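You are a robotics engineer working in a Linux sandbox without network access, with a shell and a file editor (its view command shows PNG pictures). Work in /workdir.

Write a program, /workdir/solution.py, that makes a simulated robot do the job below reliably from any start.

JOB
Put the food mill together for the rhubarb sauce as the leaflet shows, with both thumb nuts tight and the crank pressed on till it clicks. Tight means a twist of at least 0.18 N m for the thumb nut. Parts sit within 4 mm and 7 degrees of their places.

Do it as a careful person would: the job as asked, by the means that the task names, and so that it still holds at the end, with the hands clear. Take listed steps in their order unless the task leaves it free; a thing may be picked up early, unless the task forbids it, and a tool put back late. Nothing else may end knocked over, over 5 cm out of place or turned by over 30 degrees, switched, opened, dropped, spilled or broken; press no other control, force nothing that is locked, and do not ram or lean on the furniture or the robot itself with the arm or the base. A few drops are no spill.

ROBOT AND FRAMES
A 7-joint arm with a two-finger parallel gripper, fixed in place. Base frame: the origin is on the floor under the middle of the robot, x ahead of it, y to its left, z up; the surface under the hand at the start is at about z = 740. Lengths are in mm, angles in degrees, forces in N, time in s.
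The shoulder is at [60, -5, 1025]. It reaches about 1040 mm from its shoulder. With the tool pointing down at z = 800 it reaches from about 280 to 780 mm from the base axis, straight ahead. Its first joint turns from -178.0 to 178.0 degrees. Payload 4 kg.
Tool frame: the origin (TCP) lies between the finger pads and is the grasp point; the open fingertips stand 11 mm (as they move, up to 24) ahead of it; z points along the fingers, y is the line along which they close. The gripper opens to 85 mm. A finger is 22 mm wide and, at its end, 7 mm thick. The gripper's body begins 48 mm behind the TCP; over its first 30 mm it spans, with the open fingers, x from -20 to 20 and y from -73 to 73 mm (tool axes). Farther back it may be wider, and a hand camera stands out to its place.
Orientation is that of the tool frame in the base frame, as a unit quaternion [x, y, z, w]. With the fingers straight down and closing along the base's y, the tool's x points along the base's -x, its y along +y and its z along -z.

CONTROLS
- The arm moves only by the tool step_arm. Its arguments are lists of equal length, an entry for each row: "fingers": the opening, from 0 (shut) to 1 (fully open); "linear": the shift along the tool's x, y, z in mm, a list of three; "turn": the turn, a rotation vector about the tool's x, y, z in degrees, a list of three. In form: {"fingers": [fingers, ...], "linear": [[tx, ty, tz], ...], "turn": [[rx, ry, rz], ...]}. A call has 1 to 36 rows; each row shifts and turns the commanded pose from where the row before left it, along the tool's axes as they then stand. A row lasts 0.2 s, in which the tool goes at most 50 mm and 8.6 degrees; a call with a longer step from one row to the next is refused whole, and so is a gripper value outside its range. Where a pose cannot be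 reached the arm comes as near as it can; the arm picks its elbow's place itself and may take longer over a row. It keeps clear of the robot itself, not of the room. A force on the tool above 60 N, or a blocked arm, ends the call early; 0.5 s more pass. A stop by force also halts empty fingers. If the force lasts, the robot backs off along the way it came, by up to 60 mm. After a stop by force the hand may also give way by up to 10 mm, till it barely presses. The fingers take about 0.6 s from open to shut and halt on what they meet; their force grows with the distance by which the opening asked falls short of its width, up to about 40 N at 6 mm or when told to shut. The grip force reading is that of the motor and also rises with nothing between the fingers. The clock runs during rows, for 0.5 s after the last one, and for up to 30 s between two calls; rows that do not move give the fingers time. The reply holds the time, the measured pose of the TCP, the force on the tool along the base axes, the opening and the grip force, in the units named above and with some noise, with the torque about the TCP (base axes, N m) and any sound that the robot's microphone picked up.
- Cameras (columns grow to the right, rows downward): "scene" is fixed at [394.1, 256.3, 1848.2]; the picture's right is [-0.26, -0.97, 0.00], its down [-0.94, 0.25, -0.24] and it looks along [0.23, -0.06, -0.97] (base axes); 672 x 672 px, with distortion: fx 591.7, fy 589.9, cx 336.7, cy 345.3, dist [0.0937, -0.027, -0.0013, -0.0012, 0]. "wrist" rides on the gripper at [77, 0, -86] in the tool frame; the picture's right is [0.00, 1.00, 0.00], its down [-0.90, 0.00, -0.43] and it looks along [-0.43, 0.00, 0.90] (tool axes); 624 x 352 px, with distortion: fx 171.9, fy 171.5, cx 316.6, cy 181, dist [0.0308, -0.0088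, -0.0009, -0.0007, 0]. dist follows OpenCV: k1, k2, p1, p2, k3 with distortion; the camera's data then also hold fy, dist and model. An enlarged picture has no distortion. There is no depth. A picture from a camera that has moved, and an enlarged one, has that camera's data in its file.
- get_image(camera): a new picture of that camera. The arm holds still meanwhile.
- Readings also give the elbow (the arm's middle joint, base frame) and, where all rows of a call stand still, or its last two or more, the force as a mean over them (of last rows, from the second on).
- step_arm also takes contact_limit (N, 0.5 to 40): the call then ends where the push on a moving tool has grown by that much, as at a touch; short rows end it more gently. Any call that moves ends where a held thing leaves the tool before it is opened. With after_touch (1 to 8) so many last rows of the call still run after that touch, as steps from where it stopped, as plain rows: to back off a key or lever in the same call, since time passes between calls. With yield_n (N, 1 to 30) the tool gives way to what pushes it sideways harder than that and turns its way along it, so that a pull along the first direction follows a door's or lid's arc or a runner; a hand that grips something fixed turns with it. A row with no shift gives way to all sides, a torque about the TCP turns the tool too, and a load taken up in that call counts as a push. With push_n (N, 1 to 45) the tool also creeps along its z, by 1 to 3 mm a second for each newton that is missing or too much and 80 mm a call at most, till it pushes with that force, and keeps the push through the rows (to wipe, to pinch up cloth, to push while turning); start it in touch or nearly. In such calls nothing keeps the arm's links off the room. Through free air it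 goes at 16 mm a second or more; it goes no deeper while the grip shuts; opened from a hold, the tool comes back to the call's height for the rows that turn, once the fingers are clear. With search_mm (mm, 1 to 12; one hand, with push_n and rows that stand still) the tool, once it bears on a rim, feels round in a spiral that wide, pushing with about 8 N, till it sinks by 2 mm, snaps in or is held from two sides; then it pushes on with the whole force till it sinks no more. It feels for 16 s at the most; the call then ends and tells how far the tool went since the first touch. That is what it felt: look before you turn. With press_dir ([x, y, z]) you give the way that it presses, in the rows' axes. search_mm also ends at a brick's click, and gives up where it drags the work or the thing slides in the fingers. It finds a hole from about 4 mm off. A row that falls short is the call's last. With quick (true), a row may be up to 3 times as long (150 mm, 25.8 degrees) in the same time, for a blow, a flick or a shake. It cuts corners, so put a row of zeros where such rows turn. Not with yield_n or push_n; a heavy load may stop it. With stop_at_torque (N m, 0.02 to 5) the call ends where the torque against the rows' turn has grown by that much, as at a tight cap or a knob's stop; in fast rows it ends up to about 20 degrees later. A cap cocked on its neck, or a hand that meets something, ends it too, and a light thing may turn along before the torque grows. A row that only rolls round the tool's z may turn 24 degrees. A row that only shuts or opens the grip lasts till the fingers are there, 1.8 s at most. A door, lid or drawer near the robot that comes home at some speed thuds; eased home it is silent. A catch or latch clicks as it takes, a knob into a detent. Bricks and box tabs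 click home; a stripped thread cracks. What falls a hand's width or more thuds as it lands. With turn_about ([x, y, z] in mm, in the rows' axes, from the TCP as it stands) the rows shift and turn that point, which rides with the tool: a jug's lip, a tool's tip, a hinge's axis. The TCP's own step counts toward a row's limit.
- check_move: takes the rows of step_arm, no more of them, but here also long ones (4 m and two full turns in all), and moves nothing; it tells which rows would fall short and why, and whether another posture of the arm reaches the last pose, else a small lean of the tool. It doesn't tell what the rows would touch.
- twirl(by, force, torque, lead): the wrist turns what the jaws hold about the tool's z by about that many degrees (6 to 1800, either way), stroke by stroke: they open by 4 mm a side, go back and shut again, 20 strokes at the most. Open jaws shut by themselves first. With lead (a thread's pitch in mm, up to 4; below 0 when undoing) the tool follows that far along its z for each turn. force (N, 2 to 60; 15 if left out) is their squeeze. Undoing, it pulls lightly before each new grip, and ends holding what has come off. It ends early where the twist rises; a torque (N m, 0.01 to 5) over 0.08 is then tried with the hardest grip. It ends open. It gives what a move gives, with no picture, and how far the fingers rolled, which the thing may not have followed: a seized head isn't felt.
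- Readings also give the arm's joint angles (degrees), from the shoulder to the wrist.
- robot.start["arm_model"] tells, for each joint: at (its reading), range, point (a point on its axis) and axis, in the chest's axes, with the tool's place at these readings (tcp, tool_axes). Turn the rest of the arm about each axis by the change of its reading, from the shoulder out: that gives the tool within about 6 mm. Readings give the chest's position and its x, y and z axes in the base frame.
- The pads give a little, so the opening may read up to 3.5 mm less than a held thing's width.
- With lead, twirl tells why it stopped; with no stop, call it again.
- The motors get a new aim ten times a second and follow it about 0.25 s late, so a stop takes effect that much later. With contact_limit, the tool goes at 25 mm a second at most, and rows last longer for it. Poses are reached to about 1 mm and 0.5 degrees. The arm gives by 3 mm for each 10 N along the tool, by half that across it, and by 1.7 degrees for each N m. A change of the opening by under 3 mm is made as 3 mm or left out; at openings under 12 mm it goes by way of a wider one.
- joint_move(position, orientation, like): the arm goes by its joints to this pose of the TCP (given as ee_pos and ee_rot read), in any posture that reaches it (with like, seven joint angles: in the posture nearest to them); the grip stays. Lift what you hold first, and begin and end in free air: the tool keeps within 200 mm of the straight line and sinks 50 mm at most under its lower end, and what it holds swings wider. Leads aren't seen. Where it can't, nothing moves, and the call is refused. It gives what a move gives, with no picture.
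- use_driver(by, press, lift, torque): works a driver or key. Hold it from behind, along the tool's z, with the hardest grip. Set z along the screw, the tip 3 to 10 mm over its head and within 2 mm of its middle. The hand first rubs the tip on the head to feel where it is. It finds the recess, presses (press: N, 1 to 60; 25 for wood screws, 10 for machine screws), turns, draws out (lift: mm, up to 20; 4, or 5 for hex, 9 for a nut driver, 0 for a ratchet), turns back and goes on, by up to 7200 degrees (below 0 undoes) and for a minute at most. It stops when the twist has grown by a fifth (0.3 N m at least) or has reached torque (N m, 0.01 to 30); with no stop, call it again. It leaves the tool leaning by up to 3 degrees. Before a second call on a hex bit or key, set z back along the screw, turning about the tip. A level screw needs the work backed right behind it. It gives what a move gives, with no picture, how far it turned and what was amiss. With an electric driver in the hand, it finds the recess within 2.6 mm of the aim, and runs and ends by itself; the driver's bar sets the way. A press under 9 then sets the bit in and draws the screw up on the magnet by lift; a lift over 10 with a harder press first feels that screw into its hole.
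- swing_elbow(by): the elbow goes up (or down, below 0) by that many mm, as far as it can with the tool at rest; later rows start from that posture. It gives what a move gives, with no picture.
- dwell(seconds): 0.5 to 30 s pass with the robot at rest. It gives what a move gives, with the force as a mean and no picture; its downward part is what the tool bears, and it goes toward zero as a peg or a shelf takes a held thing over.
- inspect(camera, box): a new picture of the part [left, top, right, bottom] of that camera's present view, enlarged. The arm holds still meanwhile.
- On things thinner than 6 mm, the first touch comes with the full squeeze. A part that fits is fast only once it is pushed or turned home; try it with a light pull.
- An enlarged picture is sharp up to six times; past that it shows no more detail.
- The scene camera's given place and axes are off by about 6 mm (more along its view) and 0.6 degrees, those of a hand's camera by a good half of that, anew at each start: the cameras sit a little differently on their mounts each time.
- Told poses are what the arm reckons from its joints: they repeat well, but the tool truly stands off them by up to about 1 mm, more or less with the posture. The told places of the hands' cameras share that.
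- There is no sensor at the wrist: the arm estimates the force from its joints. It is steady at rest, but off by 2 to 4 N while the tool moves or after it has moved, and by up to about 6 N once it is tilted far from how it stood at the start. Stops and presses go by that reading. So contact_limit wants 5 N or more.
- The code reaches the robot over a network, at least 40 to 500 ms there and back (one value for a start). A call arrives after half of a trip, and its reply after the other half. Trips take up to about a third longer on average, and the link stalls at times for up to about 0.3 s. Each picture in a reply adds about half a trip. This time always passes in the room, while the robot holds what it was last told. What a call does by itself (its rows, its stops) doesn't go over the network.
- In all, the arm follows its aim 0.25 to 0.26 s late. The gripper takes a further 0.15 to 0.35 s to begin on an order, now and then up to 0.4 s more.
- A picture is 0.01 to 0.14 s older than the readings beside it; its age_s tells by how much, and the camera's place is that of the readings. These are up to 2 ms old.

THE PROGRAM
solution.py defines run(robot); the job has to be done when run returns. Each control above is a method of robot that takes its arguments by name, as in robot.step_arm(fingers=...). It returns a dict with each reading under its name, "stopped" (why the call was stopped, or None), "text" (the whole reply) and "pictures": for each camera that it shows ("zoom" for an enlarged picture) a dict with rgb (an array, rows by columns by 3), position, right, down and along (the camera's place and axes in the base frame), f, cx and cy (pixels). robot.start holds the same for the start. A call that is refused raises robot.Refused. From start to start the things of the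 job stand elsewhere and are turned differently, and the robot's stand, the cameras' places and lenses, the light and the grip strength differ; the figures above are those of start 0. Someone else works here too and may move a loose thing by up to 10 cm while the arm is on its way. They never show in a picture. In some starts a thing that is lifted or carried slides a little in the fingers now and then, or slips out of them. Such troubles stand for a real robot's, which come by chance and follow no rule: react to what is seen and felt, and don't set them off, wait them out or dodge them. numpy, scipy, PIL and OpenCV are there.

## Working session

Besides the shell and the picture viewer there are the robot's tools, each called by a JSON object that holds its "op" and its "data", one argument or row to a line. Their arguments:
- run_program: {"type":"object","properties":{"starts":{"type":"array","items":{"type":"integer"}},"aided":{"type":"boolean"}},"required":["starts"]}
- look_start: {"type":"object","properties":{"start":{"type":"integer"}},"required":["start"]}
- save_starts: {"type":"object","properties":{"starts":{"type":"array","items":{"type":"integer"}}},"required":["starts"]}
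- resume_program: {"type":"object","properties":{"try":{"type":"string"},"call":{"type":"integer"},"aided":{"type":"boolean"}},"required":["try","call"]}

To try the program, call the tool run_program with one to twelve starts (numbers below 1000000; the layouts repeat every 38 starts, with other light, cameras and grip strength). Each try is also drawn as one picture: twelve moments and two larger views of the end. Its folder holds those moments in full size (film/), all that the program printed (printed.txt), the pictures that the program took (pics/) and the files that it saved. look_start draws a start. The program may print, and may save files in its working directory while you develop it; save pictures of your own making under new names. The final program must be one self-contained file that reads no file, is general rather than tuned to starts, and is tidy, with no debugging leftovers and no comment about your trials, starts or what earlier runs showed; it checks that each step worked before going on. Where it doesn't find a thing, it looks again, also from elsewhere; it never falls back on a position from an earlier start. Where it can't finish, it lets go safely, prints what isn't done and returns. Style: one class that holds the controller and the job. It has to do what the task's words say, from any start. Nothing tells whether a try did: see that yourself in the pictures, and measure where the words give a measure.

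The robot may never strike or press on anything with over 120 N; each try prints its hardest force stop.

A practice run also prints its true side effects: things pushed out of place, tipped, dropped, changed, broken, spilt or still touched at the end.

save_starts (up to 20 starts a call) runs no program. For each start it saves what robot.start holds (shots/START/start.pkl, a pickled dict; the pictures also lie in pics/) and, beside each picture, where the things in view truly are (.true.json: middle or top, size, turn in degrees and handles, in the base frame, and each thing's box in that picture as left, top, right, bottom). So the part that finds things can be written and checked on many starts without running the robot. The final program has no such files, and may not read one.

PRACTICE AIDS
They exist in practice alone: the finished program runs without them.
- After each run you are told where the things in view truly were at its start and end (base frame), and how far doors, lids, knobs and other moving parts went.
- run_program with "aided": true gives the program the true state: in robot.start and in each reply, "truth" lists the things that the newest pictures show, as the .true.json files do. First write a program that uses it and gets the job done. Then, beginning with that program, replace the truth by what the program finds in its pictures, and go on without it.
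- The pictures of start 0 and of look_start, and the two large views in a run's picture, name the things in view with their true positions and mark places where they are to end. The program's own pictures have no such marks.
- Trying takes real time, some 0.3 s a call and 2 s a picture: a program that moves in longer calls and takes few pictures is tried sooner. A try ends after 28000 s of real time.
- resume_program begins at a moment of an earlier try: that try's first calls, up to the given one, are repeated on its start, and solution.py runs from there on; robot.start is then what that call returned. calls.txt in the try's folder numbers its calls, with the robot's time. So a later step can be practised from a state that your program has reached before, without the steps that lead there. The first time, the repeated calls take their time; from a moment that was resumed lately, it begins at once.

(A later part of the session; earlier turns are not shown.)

View /workdir/t.png

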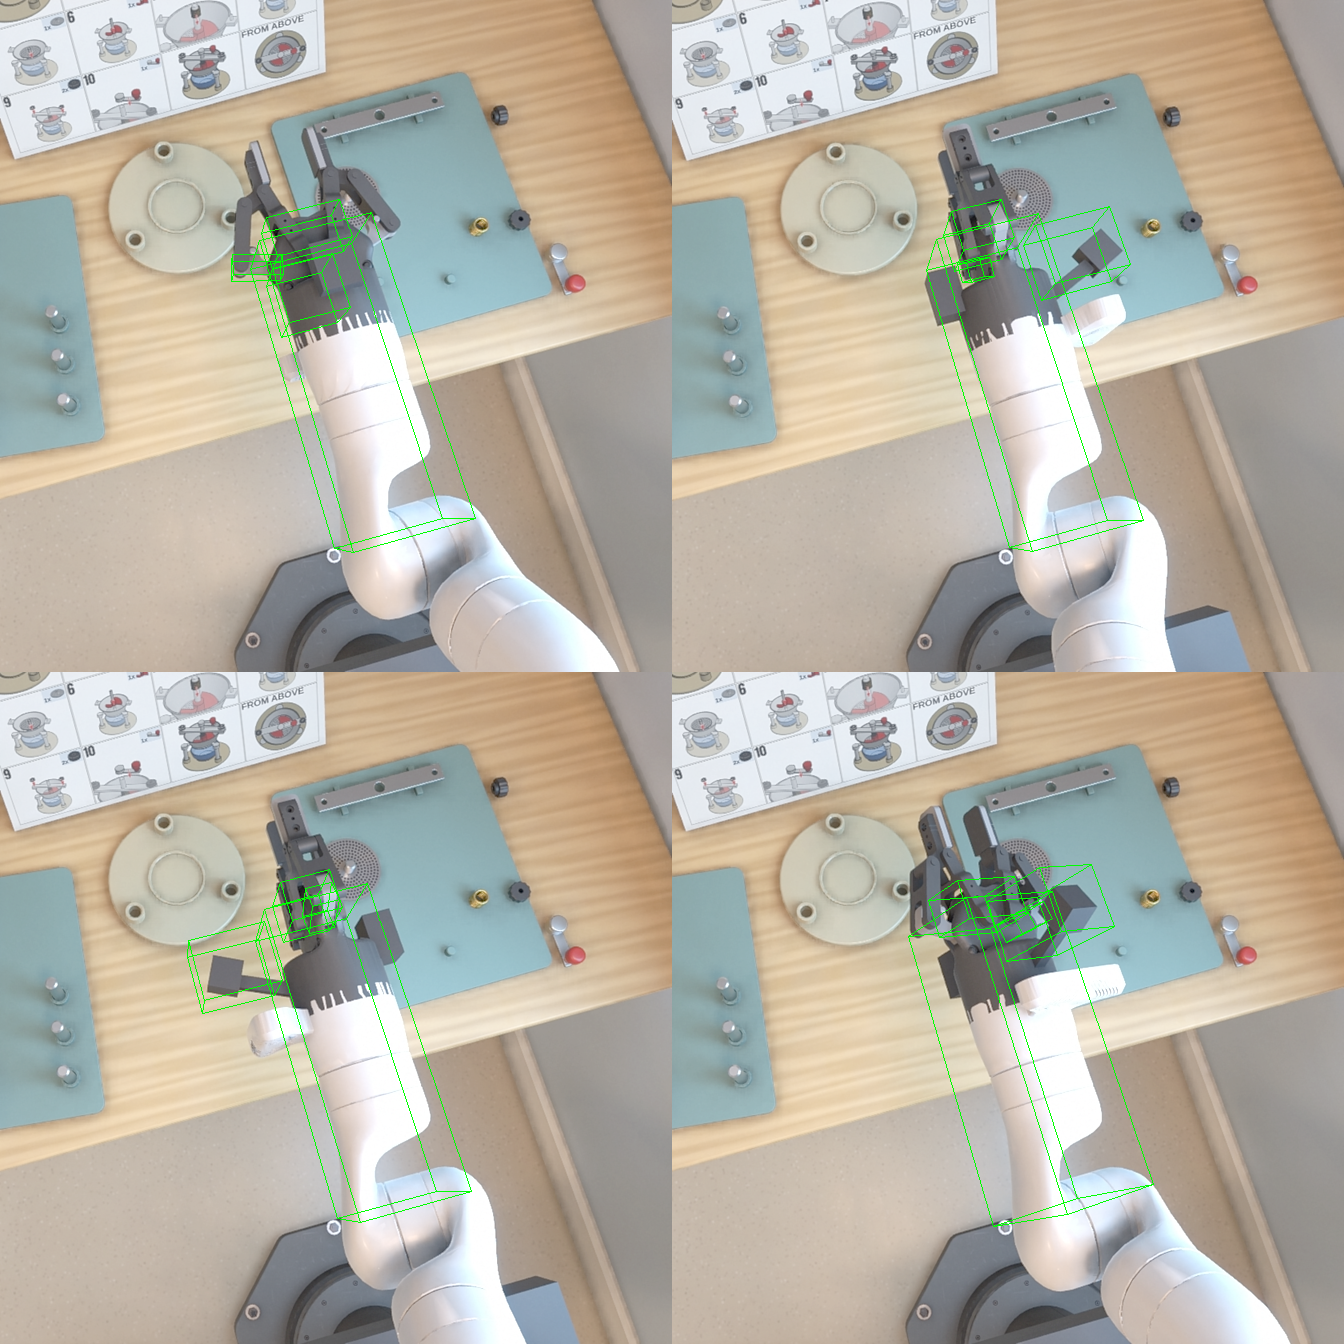

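```bash
cd /workdir && wc -l src/*.py dev/*.py && cat src/a_head.py src/b_shape.py src/c_parts.py
```

```text
   147 src/a_head.py
   108 src/b_shape.py
   140 src/c_parts.py
   229 src/d_vision.py
   101 src/e_grips.py
   115 src/f_find.py
   816 src/g_mill.py
    19 dev/aided.py
    62 dev/collect.py
    33 dev/dims.py
    32 dev/dims2.py
    43 dev/dots.py
    11 dev/ed.py
    32 dev/exp1.py
    16 dev/exp2.py
     8 dev/exp3.py
    18 dev/findtest.py
    41 dev/lib.py
    24 dev/plantest.py
    34 dev/rz.py
    17 dev/stats.py
   106 dev/tail.py
  2152 total
"""Puts the food mill together.  Lengths are in mm, angles in degrees, poses are 4 x 4 matrices."""
import functools
import itertools
from types import SimpleNamespace as Record

import cv2
import numpy as np
from numpy.lib.stride_tricks import sliding_window_view
from scipy.optimize import least_squares
from scipy.spatial import cKDTree
from scipy.spatial.transform import Rotation

X, Y, Z = np.eye(3)
TABLE, BOARD = 740.0, 748.0


# ---------------------------------------------------------------- poses

def unit(v):
    return v / np.maximum(np.linalg.norm(v, axis=-1, keepdims=True), 1e-12)


def norm(v):
    return float(np.linalg.norm(v))


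def pose(at=(0, 0, 0), turn=(0, 0, 0)):
    """The pose with this origin and this rotation vector."""
    T = np.eye(4)
    T[:3, :3] = cv2.Rodrigues(np.radians(np.asarray(turn, float)))[0]
    T[:3, 3] = at
    return T


def spin(angle, axis=Z):
    return pose(turn=angle * axis)


def frame(at, y, z):
    """The pose with this z axis whose y axis is nearest to y."""
    z = unit(np.asarray(z, float))
    x = unit(np.cross(y, z))
    T = pose(at)
    T[:3, :3] = np.c_[x, np.cross(z, x), z]
    return T


def inv(T):
    out = np.eye(4)
    out[:3, :3] = T[:3, :3].T
    out[:3, 3] = -T[:3, 3] @ T[:3, :3]
    return out


def apply(T, points):
    return np.asarray(points, float) @ T[:3, :3].T + T[:3, 3]


def shifted(T, by):
    out = T.copy()
    out[:3, 3] += by
    return out


def rotvec(T):
    return Rotation.from_matrix(T[:3, :3]).as_rotvec(degrees=True)


def angle_between(a, b):
    return float(np.degrees(np.arccos(np.clip(unit(a) @ unit(b), -1, 1))))


def tilt_of(T):
    return angle_between(T[:3, 2], Z)


def bearing(v):
    return float(np.degrees(np.arctan2(v[1], v[0])))


def heading(angle):
    a = np.radians(angle)
    return np.stack([np.cos(a), np.sin(a), 0 * a], -1)


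def wrap(angle, period=360):
    return (angle + period / 2) % period - period / 2


def with_axis(T, axis):
    """T turned about its origin by the least angle that lays its z along axis."""
    out = pose(turn=unit(np.cross(T[:3, 2], axis)) * angle_between(T[:3, 2], axis)) @ T
    out[:3, 3] = T[:3, 3]
    return out


def levelled(T, z):
    """T stood upright at the height z."""
    return pose([*T[:2, 3], z], bearing(T[:3, 0]) * Z)


def between(A, B, s):
    T = A @ pose(turn=s * rotvec(inv(A) @ B))
    T[:3, 3] = A[:3, 3] + s * (B[:3, 3] - A[:3, 3])
    return T


# ---------------------------------------------------------------- the arm

SHOULDER = np.array([60.0, 0.0, 1025.0])
UPPER_ARM, FOREARM, HAND_LENGTH = 420.8, 314.4, 309.5
FULL_REACH = 729.0


def tool_at(q):
    """The tool's pose at these joint angles, for an arm without sideways offsets."""
    return (pose(SHOULDER, q[0] * Z) @ spin(q[1], Y) @ pose(UPPER_ARM * Z, -q[2] * Z) @ spin(q[3], Y)
            @ pose(FOREARM * Z, -q[4] * Z) @ spin(q[5], Y) @ pose(HAND_LENGTH * Z, (180 - q[6]) * Z))


def wrist_of(T):
    return T[:3, 3] - HAND_LENGTH * T[:3, 2]


def posture(T):
    """Joint angles with the elbow up that reach T well inside the joints' ranges, or None."""
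    span = wrist_of(T) - SHOULDER
    d = norm(span)
    if not 275 < d < FULL_REACH or norm(span[:2]) < 190:
        return None
    u = span / d
    side = unit(np.cross(Z, u))
    along = (UPPER_ARM ** 2 - FOREARM ** 2 + d * d) / (2 * d)
    for swivel in np.radians([0, 22, -22]):
        out = np.cos(swivel) * np.cross(u, side) + np.sin(swivel) * side
        upper = along * u + np.sqrt(UPPER_ARM ** 2 - along ** 2) * out
        sign = 1 if upper[:2] @ u[:2] > 0 else -1
        q1, q2 = bearing(sign * upper), sign * angle_between(upper, Z)
        A = spin(q1) @ spin(q2, Y)
        fore = (span - upper) @ A[:3, :3]
        q3, q4 = -bearing(fore), angle_between(fore, Z)
        A = inv(A @ spin(-q3) @ spin(q4, Y)) @ T
        q5, q6 = -bearing(A[:3, 2]), tilt_of(A)
        q7 = wrap(180 - bearing((inv(spin(-q5) @ spin(q6, Y)) @ A)[:3, 0]))
        if abs(q5) < 140 and 16 < q6 < 112 and abs(q7) < 165:
            return np.array([q1, q2, q3, q4, q5, q6, q7])
    return None


# ---------------------------------------------------------------- solids

def solid(cones=(), boxes=(), edges=(), cloud=(), skin=()):
    """cones and boxes hide what is behind them; edges are points with their tangents and, on a wire,
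    its signed radius; cloud samples the surface; skin is points of round walls (axis x, y, radius, z, slope)."""
    return Record(cones=np.reshape(cones, (-1, 6)), boxes=np.reshape(boxes, (-1, 3, 4)),
                  edges=np.reshape(edges, (-1, 7)), cloud=np.reshape(cloud, (-1, 3)),
                  skin=np.reshape(skin, (-1, 5)))


def union(*solids):
    return solid(**{key: np.concatenate([vars(s)[key] for s in solids]) for key in vars(solids[0])})


def spread(length, step):
    n = max(1, int(round(length / step)))
    return (np.arange(n) + 0.5) / n


def ring(r, z, at=(0, 0), wire=0):
    a = 360 * spread(2 * np.pi * r, 1.2 + r / 25)
    return solid(edges=np.c_[r * heading(a) + [*at, z], heading(a + 90), 0 * a + wire])


def line(p, q):
    p, q = np.array(p, float), np.array(q, float)
    s = spread(norm(q - p), 1.3 + norm(q - p) / 90)[:, None]
    return solid(edges=np.c_[p + s * (q - p), 0 * s + unit(q - p), 0 * s])


def lathe(profile, rings=(), at=(0, 0), grain=3.5):
    """A solid of revolution; its (radius, z) profile runs up the outside; rings are its sharp corners."""
    pieces = [ring(*profile[i], at) for i in rings]
    for (r0, z0), (r1, z1) in zip(profile, profile[1:]):
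        length = np.hypot(r1 - r0, z1 - z0)
        pieces.append(solid(cones=[*at, r0, z0, r1, z1]))
        if z1 > z0:
            pieces.append(solid(skin=[[*at, r0 + s * (r1 - r0), z0 + s * (z1 - z0), (r1 - r0) / (z1 - z0)]
                                      for s in spread(length, 1.3 + length / 40)]))
        for s in np.linspace(0, 1, int(length / grain) + 1, endpoint=False):
            r = r0 + s * (r1 - r0)
            pieces.append(solid(cloud=r * heading(360 * spread(2 * np.pi * r, grain)) + [*at, z0 + s * (z1 - z0)]))
    return union(*pieces)


def block(low, high, T=np.eye(4), edges=True, grain=3.5):
    low, high = np.minimum(low, high), np.maximum(low, high)
    T, half = T @ pose((low + high) / 2), (high - low) / 2
    grid = np.stack(np.meshgrid(*[np.linspace(-1, 1, int(2 * h / grain) + 2) for h in half]), -1).reshape(-1, 3)
    pieces = [solid(boxes=inv(T)[:3] / half[:, None], cloud=apply(T, grid[np.abs(grid).max(1) == 1] * half))]
    for axis, a, b in itertools.product(range(3 if edges else 0), (-1, 1), (-1, 1)):
        pieces.append(line(*apply(T, [np.roll([end, a, b], axis) * half for end in (-1, 1)])))
    return union(*pieces)


def hidden(shape, points, eye):
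    """Which of the points the shape hides from the eye, all in the shape's frame."""
    ray, near = unit(eye - points), 0.9
    out = np.zeros(len(points), bool)
    with np.errstate(all="ignore"):
        if len(shape.cones):
            cx, cy, r0, z0, r1, z1 = shape.cones.T
            px, py, pz = points[:, :1] - cx, points[:, 1:2] - cy, points[:, 2:] - z0
            dx, dy, dz = ray[:, :1], ray[:, 1:2], ray[:, 2:]
            rise = np.where(z1 == z0, 0.01, z1 - z0)
            k = (r1 - r0) / rise
            r = r0 + k * pz
            a, b = dx * dx + dy * dy - (k * dz) ** 2, px * dx + py * dy - r * k * dz
            root = np.sqrt(b * b - a * (px * px + py * py - r * r))
            for t in ((root - b) / a, (-root - b) / a):
                out |= ((t > near) & (np.abs((pz + t * dz) / rise - 0.5) <= 0.5)).any(1)
        if len(shape.boxes):
            p = np.einsum("bij,nj->inb", shape.boxes[..., :3], points) + shape.boxes[..., 3].T[:, None]
            d = np.einsum("bij,nj->inb", shape.boxes[..., :3], ray)
            enter, leave = (-p / d - 1 / np.abs(d)).max(0), (-p / d + 1 / np.abs(d)).min(0)
            out |= ((leave > enter + 0.3) & (leave > near)).any(1)
    return out


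def contours(shape, T, eye, others=()):
    """Points and tangents of the edges and the outline that the eye sees, in the shape's frame."""
    e = apply(inv(T), eye)
    cx, cy, r, z, k = shape.skin.T
    cos = (r + k * (e[2] - z)) / np.maximum(np.hypot(e[0] - cx, e[1] - cy), 1e-6)
    points, tangents, wire = np.split(shape.edges, [3, 6], axis=1)
    found = [np.c_[points + wire * unit(np.cross(tangents, e - points)), tangents]]
    for side in (-1, 1):
        out = heading(np.degrees(np.arctan2(e[1] - cy, e[0] - cx) + side * np.arccos(np.clip(cos, -1, 1))))
        rim = np.c_[np.c_[cx, cy, z] + (r[:, None] + 0.03) * out, unit(k[:, None] * out + Z)]
        found.append(rim[np.abs(cos) < 0.97])
    found = np.concatenate(found)
    foreshortening = np.linalg.norm(np.cross(found[:, 3:], unit(e - found[:, :3])), axis=1)
    found = found[foreshortening > 0.9 * (np.arange(len(found)) * 0.618 % 1) + 0.05]
    found = found[~hidden(shape, found[:, :3], e)]
    for other, place in others:
        found = found[~hidden(other, apply(inv(place) @ T, found[:, :3]), apply(inv(place), eye))]
    return found[:, :3], found[:, 3:]


def box_gap(boxes, points):
    """The least distance from the boxes to the points; below 0 if a point is inside."""
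    if not len(points):
        return np.inf
    half = 1 / np.linalg.norm(boxes[..., :3], axis=2, keepdims=True)
    out = (np.abs(boxes[..., :3] @ points.T + boxes[..., 3:]) - 1) * half
    return float((np.sqrt(np.square(np.maximum(out, 0)).sum(1)) + np.minimum(out.max(1), 0)).min())


# ---------------------------------------------------------------- the hand and the parts

SOCKETS = 70 * heading(np.array([90, 210, 330]))
STUDS = 74 * heading(np.array([0, 180]))
HOLDERS = np.array([[x, -100, 8] for x in (-110, -60, -10)])
SIEVE_HOLES = np.concatenate([r * heading(np.linspace(0, 360, int(np.pi * r / 2), endpoint=False)) + 3 * Z
                              for r in range(13, 38, 4)])


def fingertip(opening):
    """How far the fingertips stand ahead of the TCP."""
    return np.sqrt(57.15 ** 2 - (opening / 2 - 5.4) ** 2) - 32.9


@functools.cache
def hand(opening):
    """The gripper and its camera in the tool's frame; the first two boxes are the pads."""
    def link(a, b, width, thickness, side):
        a, b = np.array([0, side * a[0], a[1]]), np.array([0, side * b[0], b[1]])
        return block([-width, -thickness, -4], [width, thickness, norm(b - a) + 5], frame(a, Y, b - a), False, 60)

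    tip, y = fingertip(opening), opening / 2
    knuckle = (56 + 0.16 * y, -66 - 0.55 * y)
    pieces = [block([-11, s * y, tip - 38], [11, s * (y + 7), tip], edges=False, grain=60) for s in (-1, 1)]
    for s in (-1, 1):
        pieces += [link((y + 5, tip - 12), (y + 9, tip - 38), 8, 5, s),
                   link((y + 8, tip - 44), (y + 25, tip - 51), 14, 6.5, s),
                   link((12.7, -77), (y + 7.5, tip - 46), 19, 6, s),
                   link(knuckle, (y + 25, tip - 51), 14, 6.5, s), link((30, -84), knuckle, 10, 8, s)]
    return union(*pieces, block([-20, -30, -80], [20, 30, -48], edges=False, grain=60),
                 block([-40, -44, -300], [40, 44, -70], edges=False, grain=60))


CAMERA_BOX = block([40, -26, -122], [100, 26, -74], edges=False, grain=60)
WIDE_BERTH = lathe([(45, TABLE), (45, TABLE + 100), (0, TABLE + 100)], grain=10).cloud


def board(*extras):
    edges = [line([-140, s * 135, 8], [140, s * 135, 8]) for s in (-1, 1)]
    edges += [line([s * 155, -120, 8], [s * 155, 120, 8]) for s in (-1, 1)]
    return union(block([-155, -135, 4], [155, 135, 8], edges=False, grain=4.5), *edges, *extras)


def leaflet():
    face = pose(8 * Z, 30 * Y)
    rules = [[[0, y, 0], [0, y, 266]] for y in (-209, -202, -101, 0, 101, 202, 209)]
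    rules += [[[0, -202, z], [0, 202, z]] for z in (0, 92.5, 180, 266, 297)]
    return union(block([1, -210, 0], [4, 210, 297], face, False, 9), *[line(*apply(face, ends)) for ends in rules])


def blade(start):
    angles, rise = start + np.linspace(0, 100, 9), np.linspace(3.7, 19.8, 9)[:, None] * Z
    outer, inner = 38 * heading(angles) + rise, 11 * heading(angles) + rise
    pieces = [line(p, q) for p, q in zip([inner[0], *outer], [*outer, inner[-1]])]
    for p, q in zip(outer, outer[1:]):
        T = frame((p + q) / 2, q - p, np.cross((p + q) * [1, 1, 0], q - p))
        pieces.append(block([-27, -3, -2.8], [-0.5, 3, -1.5], T, edges=False))
    return union(*pieces)


def dot(size):
    return cv2.getStructuringElement(cv2.MORPH_ELLIPSE, (size, size))


def log_colours(rgb):
    return np.moveaxis(np.log(cv2.GaussianBlur(rgb, (0, 0), 0.8).astype(np.float32) + 6), 2, 0)


def goldness(rgb, gaps=15):
    """Brass against wood and board, with the gaps between a spring's coils closed."""
    r, g, b = log_colours(rgb)
    gold = np.clip(np.minimum(g - b - 0.15, 2.3 * g - 1.3 * r - b), 0.25, 0.6) - 0.25
    return 3 * cv2.morphologyEx(gold, cv2.MORPH_CLOSE, dot(gaps))


def kind(name, shape, period=0, tint=None, blur=0.7, proof=0.63):
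    """period is the turn about z after which the part looks the same, 0 for a round one; proof is the share
    of its contour that has to lie within blur of an edge for the part to count as seen."""
    middle = (shape.cloud.min(0) + shape.cloud.max(0)) / 2 * (1 if name == "crank" else Z)
    return Record(name=name, shape=shape, period=period, tint=tint, blur=blur, proof=proof, middle=middle,
                  radius=np.linalg.norm(shape.cloud - middle, axis=1).max())


STAND = kind("stand", union(
    lathe([(86, 0), (86, 9), (84.5, 10), (35.5, 10), (35.5, 14), (32.5, 13.5), (32.3, 10), (0, 10)], (1, 4, 5)),
    *[lathe([(11.8, 10), (11.8, 29.2), (9, 30), (7.2, 28.3), (7.2, 10)], (1, 3), at[:2]) for at in SOCKETS]), 120)
BOWL = kind("bowl", lathe([(0, 0), (29, 0), (29, 6.5), (46.3, 19), (52, 44.8), (50, 46), (48.1, 45), (42.8, 20),
                           (25, 4.6), (0, 4.6)], (1, 4, 6)))
LEG = kind("leg", lathe([(0, 0), (5.2, 0), (7, 1.8), (7, 83.2), (5.2, 85), (0, 85)], (1, 2, 3, 4)))
PAN = kind("pan", union(
    lathe([(37, 0), (46, 0), (46, 7.5), (45.3, 8.5), (64.8, 53), (63.3, 54), (42.5, 8), (42, 4), (37, 3.2), (37, 0)],
          (8,)),
    ring(64.3, 54, wire=1.4), ring(64.3, 54, wire=-1.4),
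    *[lathe([(11.9, 0), (11.9, 15), (0, 15.8)], (1,), at[:2]) for at in SOCKETS],
    *[block([s * 64, -10.9, 49.3], [s * 84, 10.9, 57]) for s in (-1, 1)],
    *[lathe([(3, 57), (3, 70.8), (1.8, 72), (0, 72)], (2,), at[:2]) for at in STUDS]), 360)
DISC = kind("sieve disc", lathe([(0, 0), (41, 0), (41, 2.9), (6, 3), (6, 21.4), (4.4, 23), (0, 23)], (2, 4, 5)))
PADDLE = kind("paddle", union(
    lathe([(0, 0), (11, 0), (11, 27.4), (6, 28), (6, 89.4), (4.5, 91), (0, 91)], (1, 2, 3, 4, 5)),
    blade(0), blade(180)), 180)
SPRING = kind("spring", union(lathe([(0, 0.6), (9, 0.6), (9, 21.4), (0, 21.4)]),
                              *[ring(7.8, z, wire=w) for z in (1.4, 20.6) for w in (-1.3, 1.3)]),
              tint=goldness, blur=1, proof=0.52)
BRIDGE = kind("bridge", union(block([-84, -11, 0], [84, 11, 6.8]),
                              ring(6.7, 6.8), *[ring(3.55, 6.8, at[:2]) for at in STUDS]), 180)
NUT = kind("thumb nut", lathe([(3.3, 15), (3.3, 0), (7.5, 0), (7.5, 5), (12.6, 5.3), (12.6, 14.5), (3.3, 15)],
                              (0, 1, 2, 4, 5)), blur=0.9, proof=0.7)
CRANK = kind("crank", union(
    lathe([(6.2, 12), (6.2, 1.5), (7.7, 0), (10.9, 0.3), (10.9, 17), (10, 18), (0, 18)], (1, 3, 4)),
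    block([9, -6, 0], [51.6, 6, 4.5]),
    lathe([(5.8, 4.5), (7.6, 11.5), (10.8, 19.4), (10.7, 27.8), (9.4, 31.1), (5, 33), (0, 33)], (0, 4), (44, 0))), 360)
PARTS_BOARD = kind("parts board", board(
    *[lathe([(6, 8), (6, 19), (0, 20)], (1,), at) for at in ((-85, 70), (-105, -15))],
    *[block([100, y - 4, 8], [140, y + 4, 16], edges=False) for y in (-50, 50)]), 360, blur=1.5)
PAN_BOARD = kind("pan board", board(
    *[lathe([(11.6, 8), (11.6, 22), (8, 22)], (1,), at[:2]) for at in HOLDERS]), 360, blur=1.5)
LEAFLET = kind("leaflet", leaflet(), 360, blur=2.5)

INVENTORY = [(PAN, 1), (BOWL, 1), (DISC, 1), (BRIDGE, 1), (PADDLE, 1), (LEG, 3), (CRANK, 1), (SPRING, 1), (NUT, 2)]


def step(kind, base, at, clear, entry, yaws=range(0, 360, 15)):
    """A part goes to the point at of the part base.  From clear above that it is free of the mill;
    at entry above it the close fit begins."""
    return Record(kind=kind, base=base, at=at, clear=clear, entry=entry, yaws=yaws)


STEPS = [step(BOWL, STAND, 12 * Z, 12, 3),
         *[step(LEG, STAND, at + 12 * Z, 18, 18) for at in SOCKETS],
         step(PAN, STAND, 85 * Z, 12, 12, (0, 120, 240)),
         step(DISC, PAN, 4 * Z, 50, 6),
         step(PADDLE, DISC, 3 * Z, 48, 20, (0, 180)),
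         step(SPRING, PADDLE, 28 * Z, 63, 63),
         step(BRIDGE, PAN, 57 * Z, 41, 41, (0, 180)),
         *[step(NUT, PAN, at + 71 * Z, 4, 1) for at in STUDS],
         step(CRANK, PADDLE, 80 * Z, 11, 11, (0, 180))]
THREAD_PITCH, THREAD_TURNS = 1.0, 6
SEATED, TIGHT = 0.1, 0.3  # N m; the job asks for 0.18
```

```bash
cd /workdir && cat src/d_vision.py src/e_grips.py
```

```text
# ---------------------------------------------------------------- fitting shapes to pictures

def project(view, points):
    p = apply(inv(view.T), points)
    return view.f * p[..., :2] / np.maximum(p[..., 2:], 1.0) + view.centre


def rays(view, pixels):
    xy = (np.asarray(pixels, float) - view.centre) / view.f
    return unit(np.concatenate([xy, np.ones_like(xy[..., :1])], -1)) @ view.T[:3, :3].T


def on_level(view, pixels, z):
    ray = rays(view, pixels)
    return view.T[:3, 3] + ray * (z - view.T[2, 3]) / np.minimum(ray[..., 2:], -1e-3)


def in_picture(view, pixels, margin=3):
    return ((pixels >= margin) & (pixels < np.array(view.rgb.shape[1::-1]) - margin - 1)).all(-1)


def pixel_size(view, point):
    return max(apply(inv(view.T), point)[2], 20.0) / view.f


def sample(image, pixels):
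    return cv2.remap(image, pixels.astype(np.float32), None, cv2.INTER_LINEAR)


def edge_field(rgb, tint=None, blur=0.8):
    """For each pixel the edge's strength times the cosine and the sine of twice its direction."""
    layers = tint(rgb) if tint else np.log(rgb.astype(np.float32) + 25)
    layers = cv2.GaussianBlur(layers, (0, 0), blur)
    gx, gy = (np.atleast_3d(cv2.Scharr(layers, -1, *d, scale=1 / 32)) for d in ((1, 0), (0, 1)))
    field = np.dstack([(gx * gx - gy * gy).sum(2), (2 * gx * gy).sum(2)])
    return field / np.sqrt(np.linalg.norm(field, axis=2, keepdims=True) + 1e-12)


def edge_response(field, twice):
    """The strength of the edges that run in the direction whose double angle is given."""
    size = np.hypot(field[..., 0], field[..., 1]) + 1e-9
    agreement = np.maximum((field[..., 0] * np.cos(twice) + field[..., 1] * np.sin(twice)) / size, 0)
    return size * agreement ** 3


def outline_in(view, shape, T, others=()):
    """The shape's visible contour: its points, their pixels and the normals in the picture."""
    points, tangents = contours(shape, T, view.T[:3, 3], others)
    pixels = project(view, apply(T, points))
    along = unit(project(view, apply(T, points + 0.1 * tangents)) - pixels)
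    return points, pixels, along[:, ::-1] * [1, -1]


def match_edges(view, kind, T, reach):
    """Pairs the contour with edges up to reach away: points, normals of the edges' planes of sight,
    and for each point how well an edge right at it bears it out."""
    points, pixels, normals = outline_in(view, kind.shape, T, view.others)
    keep = in_picture(view, pixels)
    points, pixels, normals = points[keep], pixels[keep], normals[keep]
    if len(points) < 6:
        return np.zeros((0, 3)), np.zeros((0, 3)), np.zeros(0), np.zeros(0)
    if kind.tint not in view.fields:
        view.fields[kind.tint] = edge_field(view.rgb, kind.tint)
    span = max(reach / pixel_size(view, apply(T, points.mean(0))), 1.6)
    step = 0.5 if span < 6 else 1.0
    offsets = np.arange(-np.ceil(span + 1), np.ceil(span + 1) + 0.01, step)
    along = normals[:, ::-1] * [1, -1]
    across = pixels[:, None] + offsets[:, None] * normals[:, None]
    field = sum(sample(view.fields[kind.tint], across + s * along[:, None]) for s in (-1.5, 0, 1.5)) / 3
    strength = edge_response(field, 2 * np.arctan2(normals[:, 1:], normals[:, :1]))
    left, middle, right = strength[:, :-2], strength[:, 1:-1], strength[:, 2:]
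    peak = (middle >= left) & (middle > right)
    merit = peak * middle / (middle + 0.08) * np.exp(-1.5 * (offsets[1:-1] / span) ** 2)
    best = np.arange(len(points)), merit.argmax(1)
    bend = np.minimum(left[best] - 2 * middle[best] + right[best], -1e-6)
    offset = offsets[1:-1][best[1]] + step * np.clip((left[best] - right[best]) / (2 * bend), -0.5, 0.5)
    weight = peak[best] * middle[best] ** 2 / (middle[best] ** 2 + 0.022 ** 2)
    hit = pixels + offset[:, None] * normals
    planes = unit(np.cross(rays(view, hit), rays(view, hit + along)))
    return points, planes, weight, weight * np.exp(-(offset / span) ** 4)


def fit(kind, T, views, slack=(20,) * 6, reaches=(3, 2, 1.2, 0.8), prior=None, axes=None):
    """Moves the pose T till the shape's contour lies on the views' edges.  slack tells how far it
    may stray from prior, along and about the frame axes.  Gives the pose and the share that fits."""
    prior = T if prior is None else prior
    axes = pose(apply(prior, kind.middle)) if axes is None else axes
    stiffness = 1 / np.square(np.r_[slack, np.repeat([v.doubt for v in views], 3)])
    state = np.zeros(len(stiffness))
    D = inv(axes) @ T @ inv(prior) @ axes
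    state[:6] = np.r_[D[:3, 3], rotvec(D)]
    shifts = state[6:].reshape(-1, 3)
    for reach in reaches:
        pairs = [match_edges(v, kind, shifted(T, s), reach) for v, s in zip(views, shifts)]
        for width in (reach, 0.6 * reach, 0.4 * reach, 0.4 * reach):
            A, b = np.diag(stiffness), -stiffness * state
            for i, (points, planes, weight, _) in enumerate(pairs):
                points = apply(T, points)
                error = ((points + shifts[i] - views[i].T[:3, 3]) * planes).sum(1)
                J = np.zeros((len(points), len(state)))
                J[:, :3] = planes @ axes[:3, :3]
                J[:, 3:6] = np.radians(np.cross(points - apply(axes, state[:3]), planes) @ axes[:3, :3])
                J[:, 6 + 3 * i:9 + 3 * i] = planes
                w = weight / (1 + (error / width) ** 2) ** 2 / 0.4 ** 2
                A += J.T @ (J * w[:, None])
                b -= J.T @ (w * error)
            state += np.linalg.solve(A, b)
            T = axes @ pose(state[:3], state[3:6]) @ inv(axes) @ prior
    support = np.concatenate([match_edges(v, kind, shifted(T, s), kind.blur)[3] for v, s in zip(views, shifts)])
    return T, float(support.sum() / max(len(support), 25))


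def distinct(kind, fits, count, apart=(3, 10)):
    """The best of the (pose, share) pairs, leaving out those that repeat a better one."""
    kept = []
    for T, share in sorted(fits, key=lambda pair: -pair[1]):
        if len(kept) < count and all(max(np.divide(mismatch(kind, T, other), apart)) > 1 for other, _ in kept):
            kept.append((T, share))
    return kept


def mismatch(kind, A, B):
    """The distance and the angle between two poses of a part, its symmetry allowed for."""
    D = inv(B) @ A
    tilt = min(tilt_of(D), 180 - tilt_of(D)) if kind is LEG or kind is SPRING else tilt_of(D)
    twist = wrap(bearing(with_axis(D, Z)[:3, 0]), kind.period) if kind.period else 0
    return norm(apply(D, kind.middle) - kind.middle), float(np.hypot(tilt, twist))


def shrunk(view, image, scale):
    """A smaller copy of the view with this image, and maps of its edges in twelve directions."""
    image = cv2.resize(image, None, fx=scale, fy=scale, interpolation=cv2.INTER_AREA)
    field = edge_field(image, np.float32 if image.ndim == 2 else None)
    maps = (edge_response(field, np.float32(np.pi * k / 6)) for k in range(12))
    maps = [cv2.GaussianBlur(cv2.dilate(np.uint8(255 * m / (m + 0.05)), np.ones((3, 3))), (0, 0), 0.9) for m in maps]
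    return Record(T=view.T, f=view.f * scale, centre=(view.centre + 0.5) * scale - 0.5, rgb=image, maps=np.array(maps))


def stencil(view, kind, T, count):
    """Up to count points of the contour: where they are, their pixels and the edge map that each belongs in."""
    points, pixels, normals = (a[::len(a) // count + 1] for a in outline_in(view, kind.shape, T))
    return apply(T, points), pixels, np.round(np.arctan2(normals[:, 1], normals[:, 0]) * 12 / np.pi).astype(int) % 12


def slide(kind, view, poses, n):
    """Slides the contour in each pose by up to n pixels over the edge maps; gives the best (pose, score) of each."""
    windows = sliding_window_view(np.pad(view.maps, ((0, 0), (n, n), (n, n))), (2 * n + 1,) * 2, (1, 2))
    trials = []
    for T in poses:
        _, pixels, bins = stencil(view, kind, T, 160)
        keep = in_picture(view, pixels, 0)
        u, v = np.round(pixels[keep]).astype(int).T
        score = windows[bins[keep], v, u].sum(0, dtype=np.uint16)
        row, column = np.unravel_index(score.argmax(), score.shape)
        point = apply(T, kind.middle)
        middle = on_level(view, project(view, point) + [column - n, row - n], point[2])
        trials.append((shifted(T, middle - point), score.max() / 255 / (len(pixels) + 8)))
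    return trials


def recognise(kind, view, point, turns, window):
    """Tries the part in each of the turns within window of the point; gives the best (pose, share) pairs."""
    grain = 0.35 + kind.radius / 110
    small = shrunk(view, kind.tint(view.rgb) if kind.tint else view.rgb, pixel_size(view, point) / grain)
    trials = slide(kind, small, [shifted(turn @ pose(-kind.middle), point) for turn in turns], int(window / grain))
    slack = (5, 5, 2) + ((8, 8, 8) if max(map(tilt_of, turns)) > 1 else (0.3, 0.3, 8))
    best = sorted(trials, key=lambda pair: -pair[1])[:80]
    return distinct(kind, [fit(kind, T, [view], slack) for T, _ in distinct(kind, best, 10)], 5)


def sieve_holes(view, T):
    """The pixels of the sieve's holes in a view, and where they lie on the disc if its pose is T."""
    per_mm = 1 / pixel_size(view, T[:3, 3])
    grey = np.log(view.rgb.astype(np.float32).mean(2) + 15)
    depth = cv2.morphologyEx(grey, cv2.MORPH_BLACKHAT, np.ones((int(3.6 * per_mm) | 1,) * 2))
    dark = depth > np.maximum(0.25, 0.55 * cv2.dilate(depth, np.ones((int(3 * per_mm) | 1,) * 2)))
    _, _, stats, pixels = cv2.connectedComponentsWithStats(dark.astype(np.uint8))
    local = Record(T=inv(T) @ view.T, f=view.f, centre=view.centre)
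    area = stats[:, 4] / (np.pi * (1.2 * per_mm) ** 2 * unit(local.T[:3, 3])[2])
    places = on_level(local, pixels, 3)[:, :2]
    keep = (area > 0.4) & (area < 1.5) & (np.linalg.norm(places, axis=1) < 40)
    return pixels[keep], places[keep]


def calibrate(views, T):
    """A correction for each camera's mount, from views of the sieve disc near T and the pose that each shows."""
    sightings, T = [], with_axis(T, np.median([P[:3, 2] for _, P in views], axis=0))
    for view, P in sorted(views, key=lambda pair: -len(sieve_holes(*pair)[0])):
        P = fit(DISC, pose(P[:3, 3], rotvec(T)), [view], (5, 5, 10, 1, 1, 0.01))[0]
        pixels, places = sieve_holes(view, P)
        if len(places) < 100:
            continue
        trials = [places - shift for shift in itertools.product(np.arange(-3, 3.1, 0.25), repeat=2)]
        places = max(trials, key=lambda p: np.cos((np.linalg.norm(p, axis=1) - 13) * np.pi / 2).sum())
        tree = cKDTree(places)
        yaws = np.arange(0, 360, 0.5) if not sightings else sightings[0].yaw + np.arange(-3, 3, 0.25)
        yaw = max(yaws, key=lambda a: np.exp(-tree.query(apply(spin(a), SIEVE_HOLES)[:, :2])[0] ** 2).sum())
        holes = expected = apply(spin(yaw), SIEVE_HOLES)[:, :2]
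        for limit in (1.5, 1.0, 0.5, 0.3):
            miss, index = tree.query(expected)
            near = miss < limit
            if near.sum() < 0.7 * len(places):
                break
            expected = cv2.perspectiveTransform(holes[None], cv2.findHomography(holes[near], places[index[near]])[0])[0]
        else:
            sightings.append(Record(view=view, yaw=yaw, holes=SIEVE_HOLES[near], pixels=pixels[index[near]]))
    if sum(s.view.camera == "wrist" for s in sightings) < 5:
        return None

    def unpack(x):
        disc, wrist, scene = (pose(*part) for part in x[:18].reshape(3, 2, 3))
        return T @ spin(sightings[0].yaw) @ disc, {"wrist": wrist, "scene": scene}

    def underside(x):
        return apply(unpack(x)[0], DISC.shape.cloud)[:, 2].min()

    def errors(x, *levels):
        disc, mounts = unpack(x)
        out = [x[6:18] / np.repeat([4, 0.4, 7, 0.6], 3), x[18:] / 0.25, (underside(x) - np.array(levels)) / 0.5]
        for s, shift in zip(sightings, x[18:].reshape(-1, 3)):
            eye = Record(T=s.view.T @ mounts[s.view.camera], f=s.view.f, centre=s.view.centre)
            out.append(((project(eye, apply(disc, s.holes) + shift) - s.pixels) / 0.4).ravel())
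        return np.concatenate(out)

    rough = least_squares(errors, np.zeros(18 + 3 * len(sightings))).x
    result = least_squares(errors, rough, args=[level for level in (TABLE, BOARD) if abs(underside(rough) - level) < 3.5])
    return unpack(result.x)[1] if np.abs(result.x[18:]).max() < 1.2 and result.fun.std() < 2 else None


# ---------------------------------------------------------------- how parts rest and how they are held

def leanings(most, step):
    """Turns that spread the z axis evenly up to most from the upright."""
    return [spin(tilt, heading(a)) for tilt in np.arange(0, most + 1, step)
            for a in 360 * spread(360 * np.sin(np.radians(tilt)), step)]


def rest_turns(kind):
    """The ways in which a part may lie on the table, on a board or across a board's edge."""
    if kind is CRANK:
        return [spin(yaw) @ spin(pitch - 17 * (roll == 180), Y) @ spin(roll, X) for yaw in range(0, 360, 8)
                for pitch in (-10, 0, 10) for roll in (0, -20, 20, -60, 60, -80, 80, -100, 100, 180)]
    if kind is PADDLE:
        return [lean @ spin(yaw) for lean in leanings(36, 6) for yaw in range(0, 180, 12)]
    if kind is NUT:
        return leanings(180, 12)
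    if kind is SPRING:
        return leanings(90, 10)
    if kind is LEG:
        return [pose()] + [spin(90, heading(a)) for a in range(0, 180, 4)]
    if kind is DISC:
        return leanings(16, 4)
    return [spin(yaw) for yaw in np.arange(0, kind.period or 1, 2)]


def all_turns(kind):
    """Every way in which a part may have come to lie after a fall."""
    return [lean @ spin(yaw) for lean in leanings(180, 14 if kind.period else 7)
            for yaw in range(0, kind.period or 1, 18)]


def like_poses(kind, T):
    """T and, for a part whose two ends are alike, T turned over."""
    over = T @ pose(kind.middle, 180 * X) @ pose(-kind.middle)
    return [T, over] if kind.name in ("leg", "spring", "bridge") else [T]


def resting(kind, spot, turn):
    """The pose in which the part, so turned, rests with its middle over the spot."""
    T = turn @ pose(-kind.middle)
    return shifted(T, spot - apply(T, kind.shape.cloud)[:, 2].min() * Z)


def grip(at, width, azimuth, pitch, bite, cost=0.0, wall=0.0, aside=0.0):
    """A hold on the point at of a part, the fingertips going bite beyond it.  The fingers close across
    azimuth; the tool is pitched about that line and, on a sloping wall, laid along it."""
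    G = spin(azimuth) @ spin(180 + wall, X) @ spin(pitch, Y) @ pose([aside, 0, bite - fingertip(width)])
    return Record(G=shifted(G, at), width=width, pitch=pitch, bite=bite, cost=cost + 0.5 * abs(pitch))


def rim_grips(radius, z, wall, width, bite, bearings):
    return [grip(radius * heading(a) + z * Z, width, a - side * 90, pitch, bite, abs(pitch), -side * wall)
            for a in bearings for side in (1, -1) for pitch in (0, -10, 10, -20, 20)]


def stem_grips(at, width, bites, most_pitch, azimuths=range(0, 360, 10)):
    return [grip(at, width, a, pitch, bite, 6 * rank) for a in azimuths
            for pitch in range(-most_pitch, most_pitch + 1, 5) for rank, bite in enumerate(bites)]


def fitting_grips(kind):
    """The holds with which a part can go into the mill."""
    if kind is BOWL:
        return rim_grips(48.1, 36, 12.2, 4, 11, range(0, 360, 10))
    if kind is PAN:
        return rim_grips(59.3, 43.5, 24, 3, 14, [a for a in range(0, 360, 5) if 30 <= a % 180 <= 150])
    if kind is BRIDGE:
        return stem_grips(3.4 * Z, 22, (7, 5, 1.8), 25, (0, 180))
    if kind is CRANK:
        return stem_grips(10 * Z, 22, (7, 4), 25, [a + b for a in (0, 180) for b in (0, -20, 20, -40, 40)])
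    height, width, bites, pitch = {"leg": (72, 14, (12, 6), 50), "sieve disc": (14, 12, (9, 7, 5), 25),
                                   "paddle": (78, 12, (12,), 30), "spring": (13, 18, (8, 5), 25),
                                   "thumb nut": (10, 25, (6, 4, 2), 40)}[kind.name]
    return stem_grips(height * Z, width, bites, pitch)


def righting_grips(kind):
    """The holds with which a part can be stood up, or laid where it is easier to take."""
    if kind is CRANK:
        return stem_grips([44, 0, 24], 21.5, (7, 5, 3), 180, [a + b for a in (90, 270) for b in range(-40, 41, 10)])
    if kind is NUT:
        by_corner = [grip(10 * Z, 25, a, side * pitch, 0, 20, aside=-side * aside) for a in range(0, 360, 10)
                     for side in (1, -1) for pitch, aside in ((125, 7), (130, 6.4), (135, 5.8), (140, 5.2))]
        return stem_grips(10 * Z, 25, (5, 3, 1), 150) + by_corner
    sizes = {"spring": (14, 18, (6, 3, 0), 90), "leg": (65, 14, (5, 2, -1), 90), "paddle": (60, 12, (8, 4), 130)}
    if kind.name not in sizes:
        return fitting_grips(kind)
    height, width, bites, pitch = sizes[kind.name]
    return stem_grips(height * Z, width, bites, pitch)


def twists_of(kind):
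    """The angles through which the hand must be able to turn a part once it is in place."""
    return (0, 30, 60, 90) if kind is NUT else (0,)


def lean_cost(T):
    return np.degrees(np.arccos(np.clip(-T[2, 2], -1, 1))) ** 2 / 60
```

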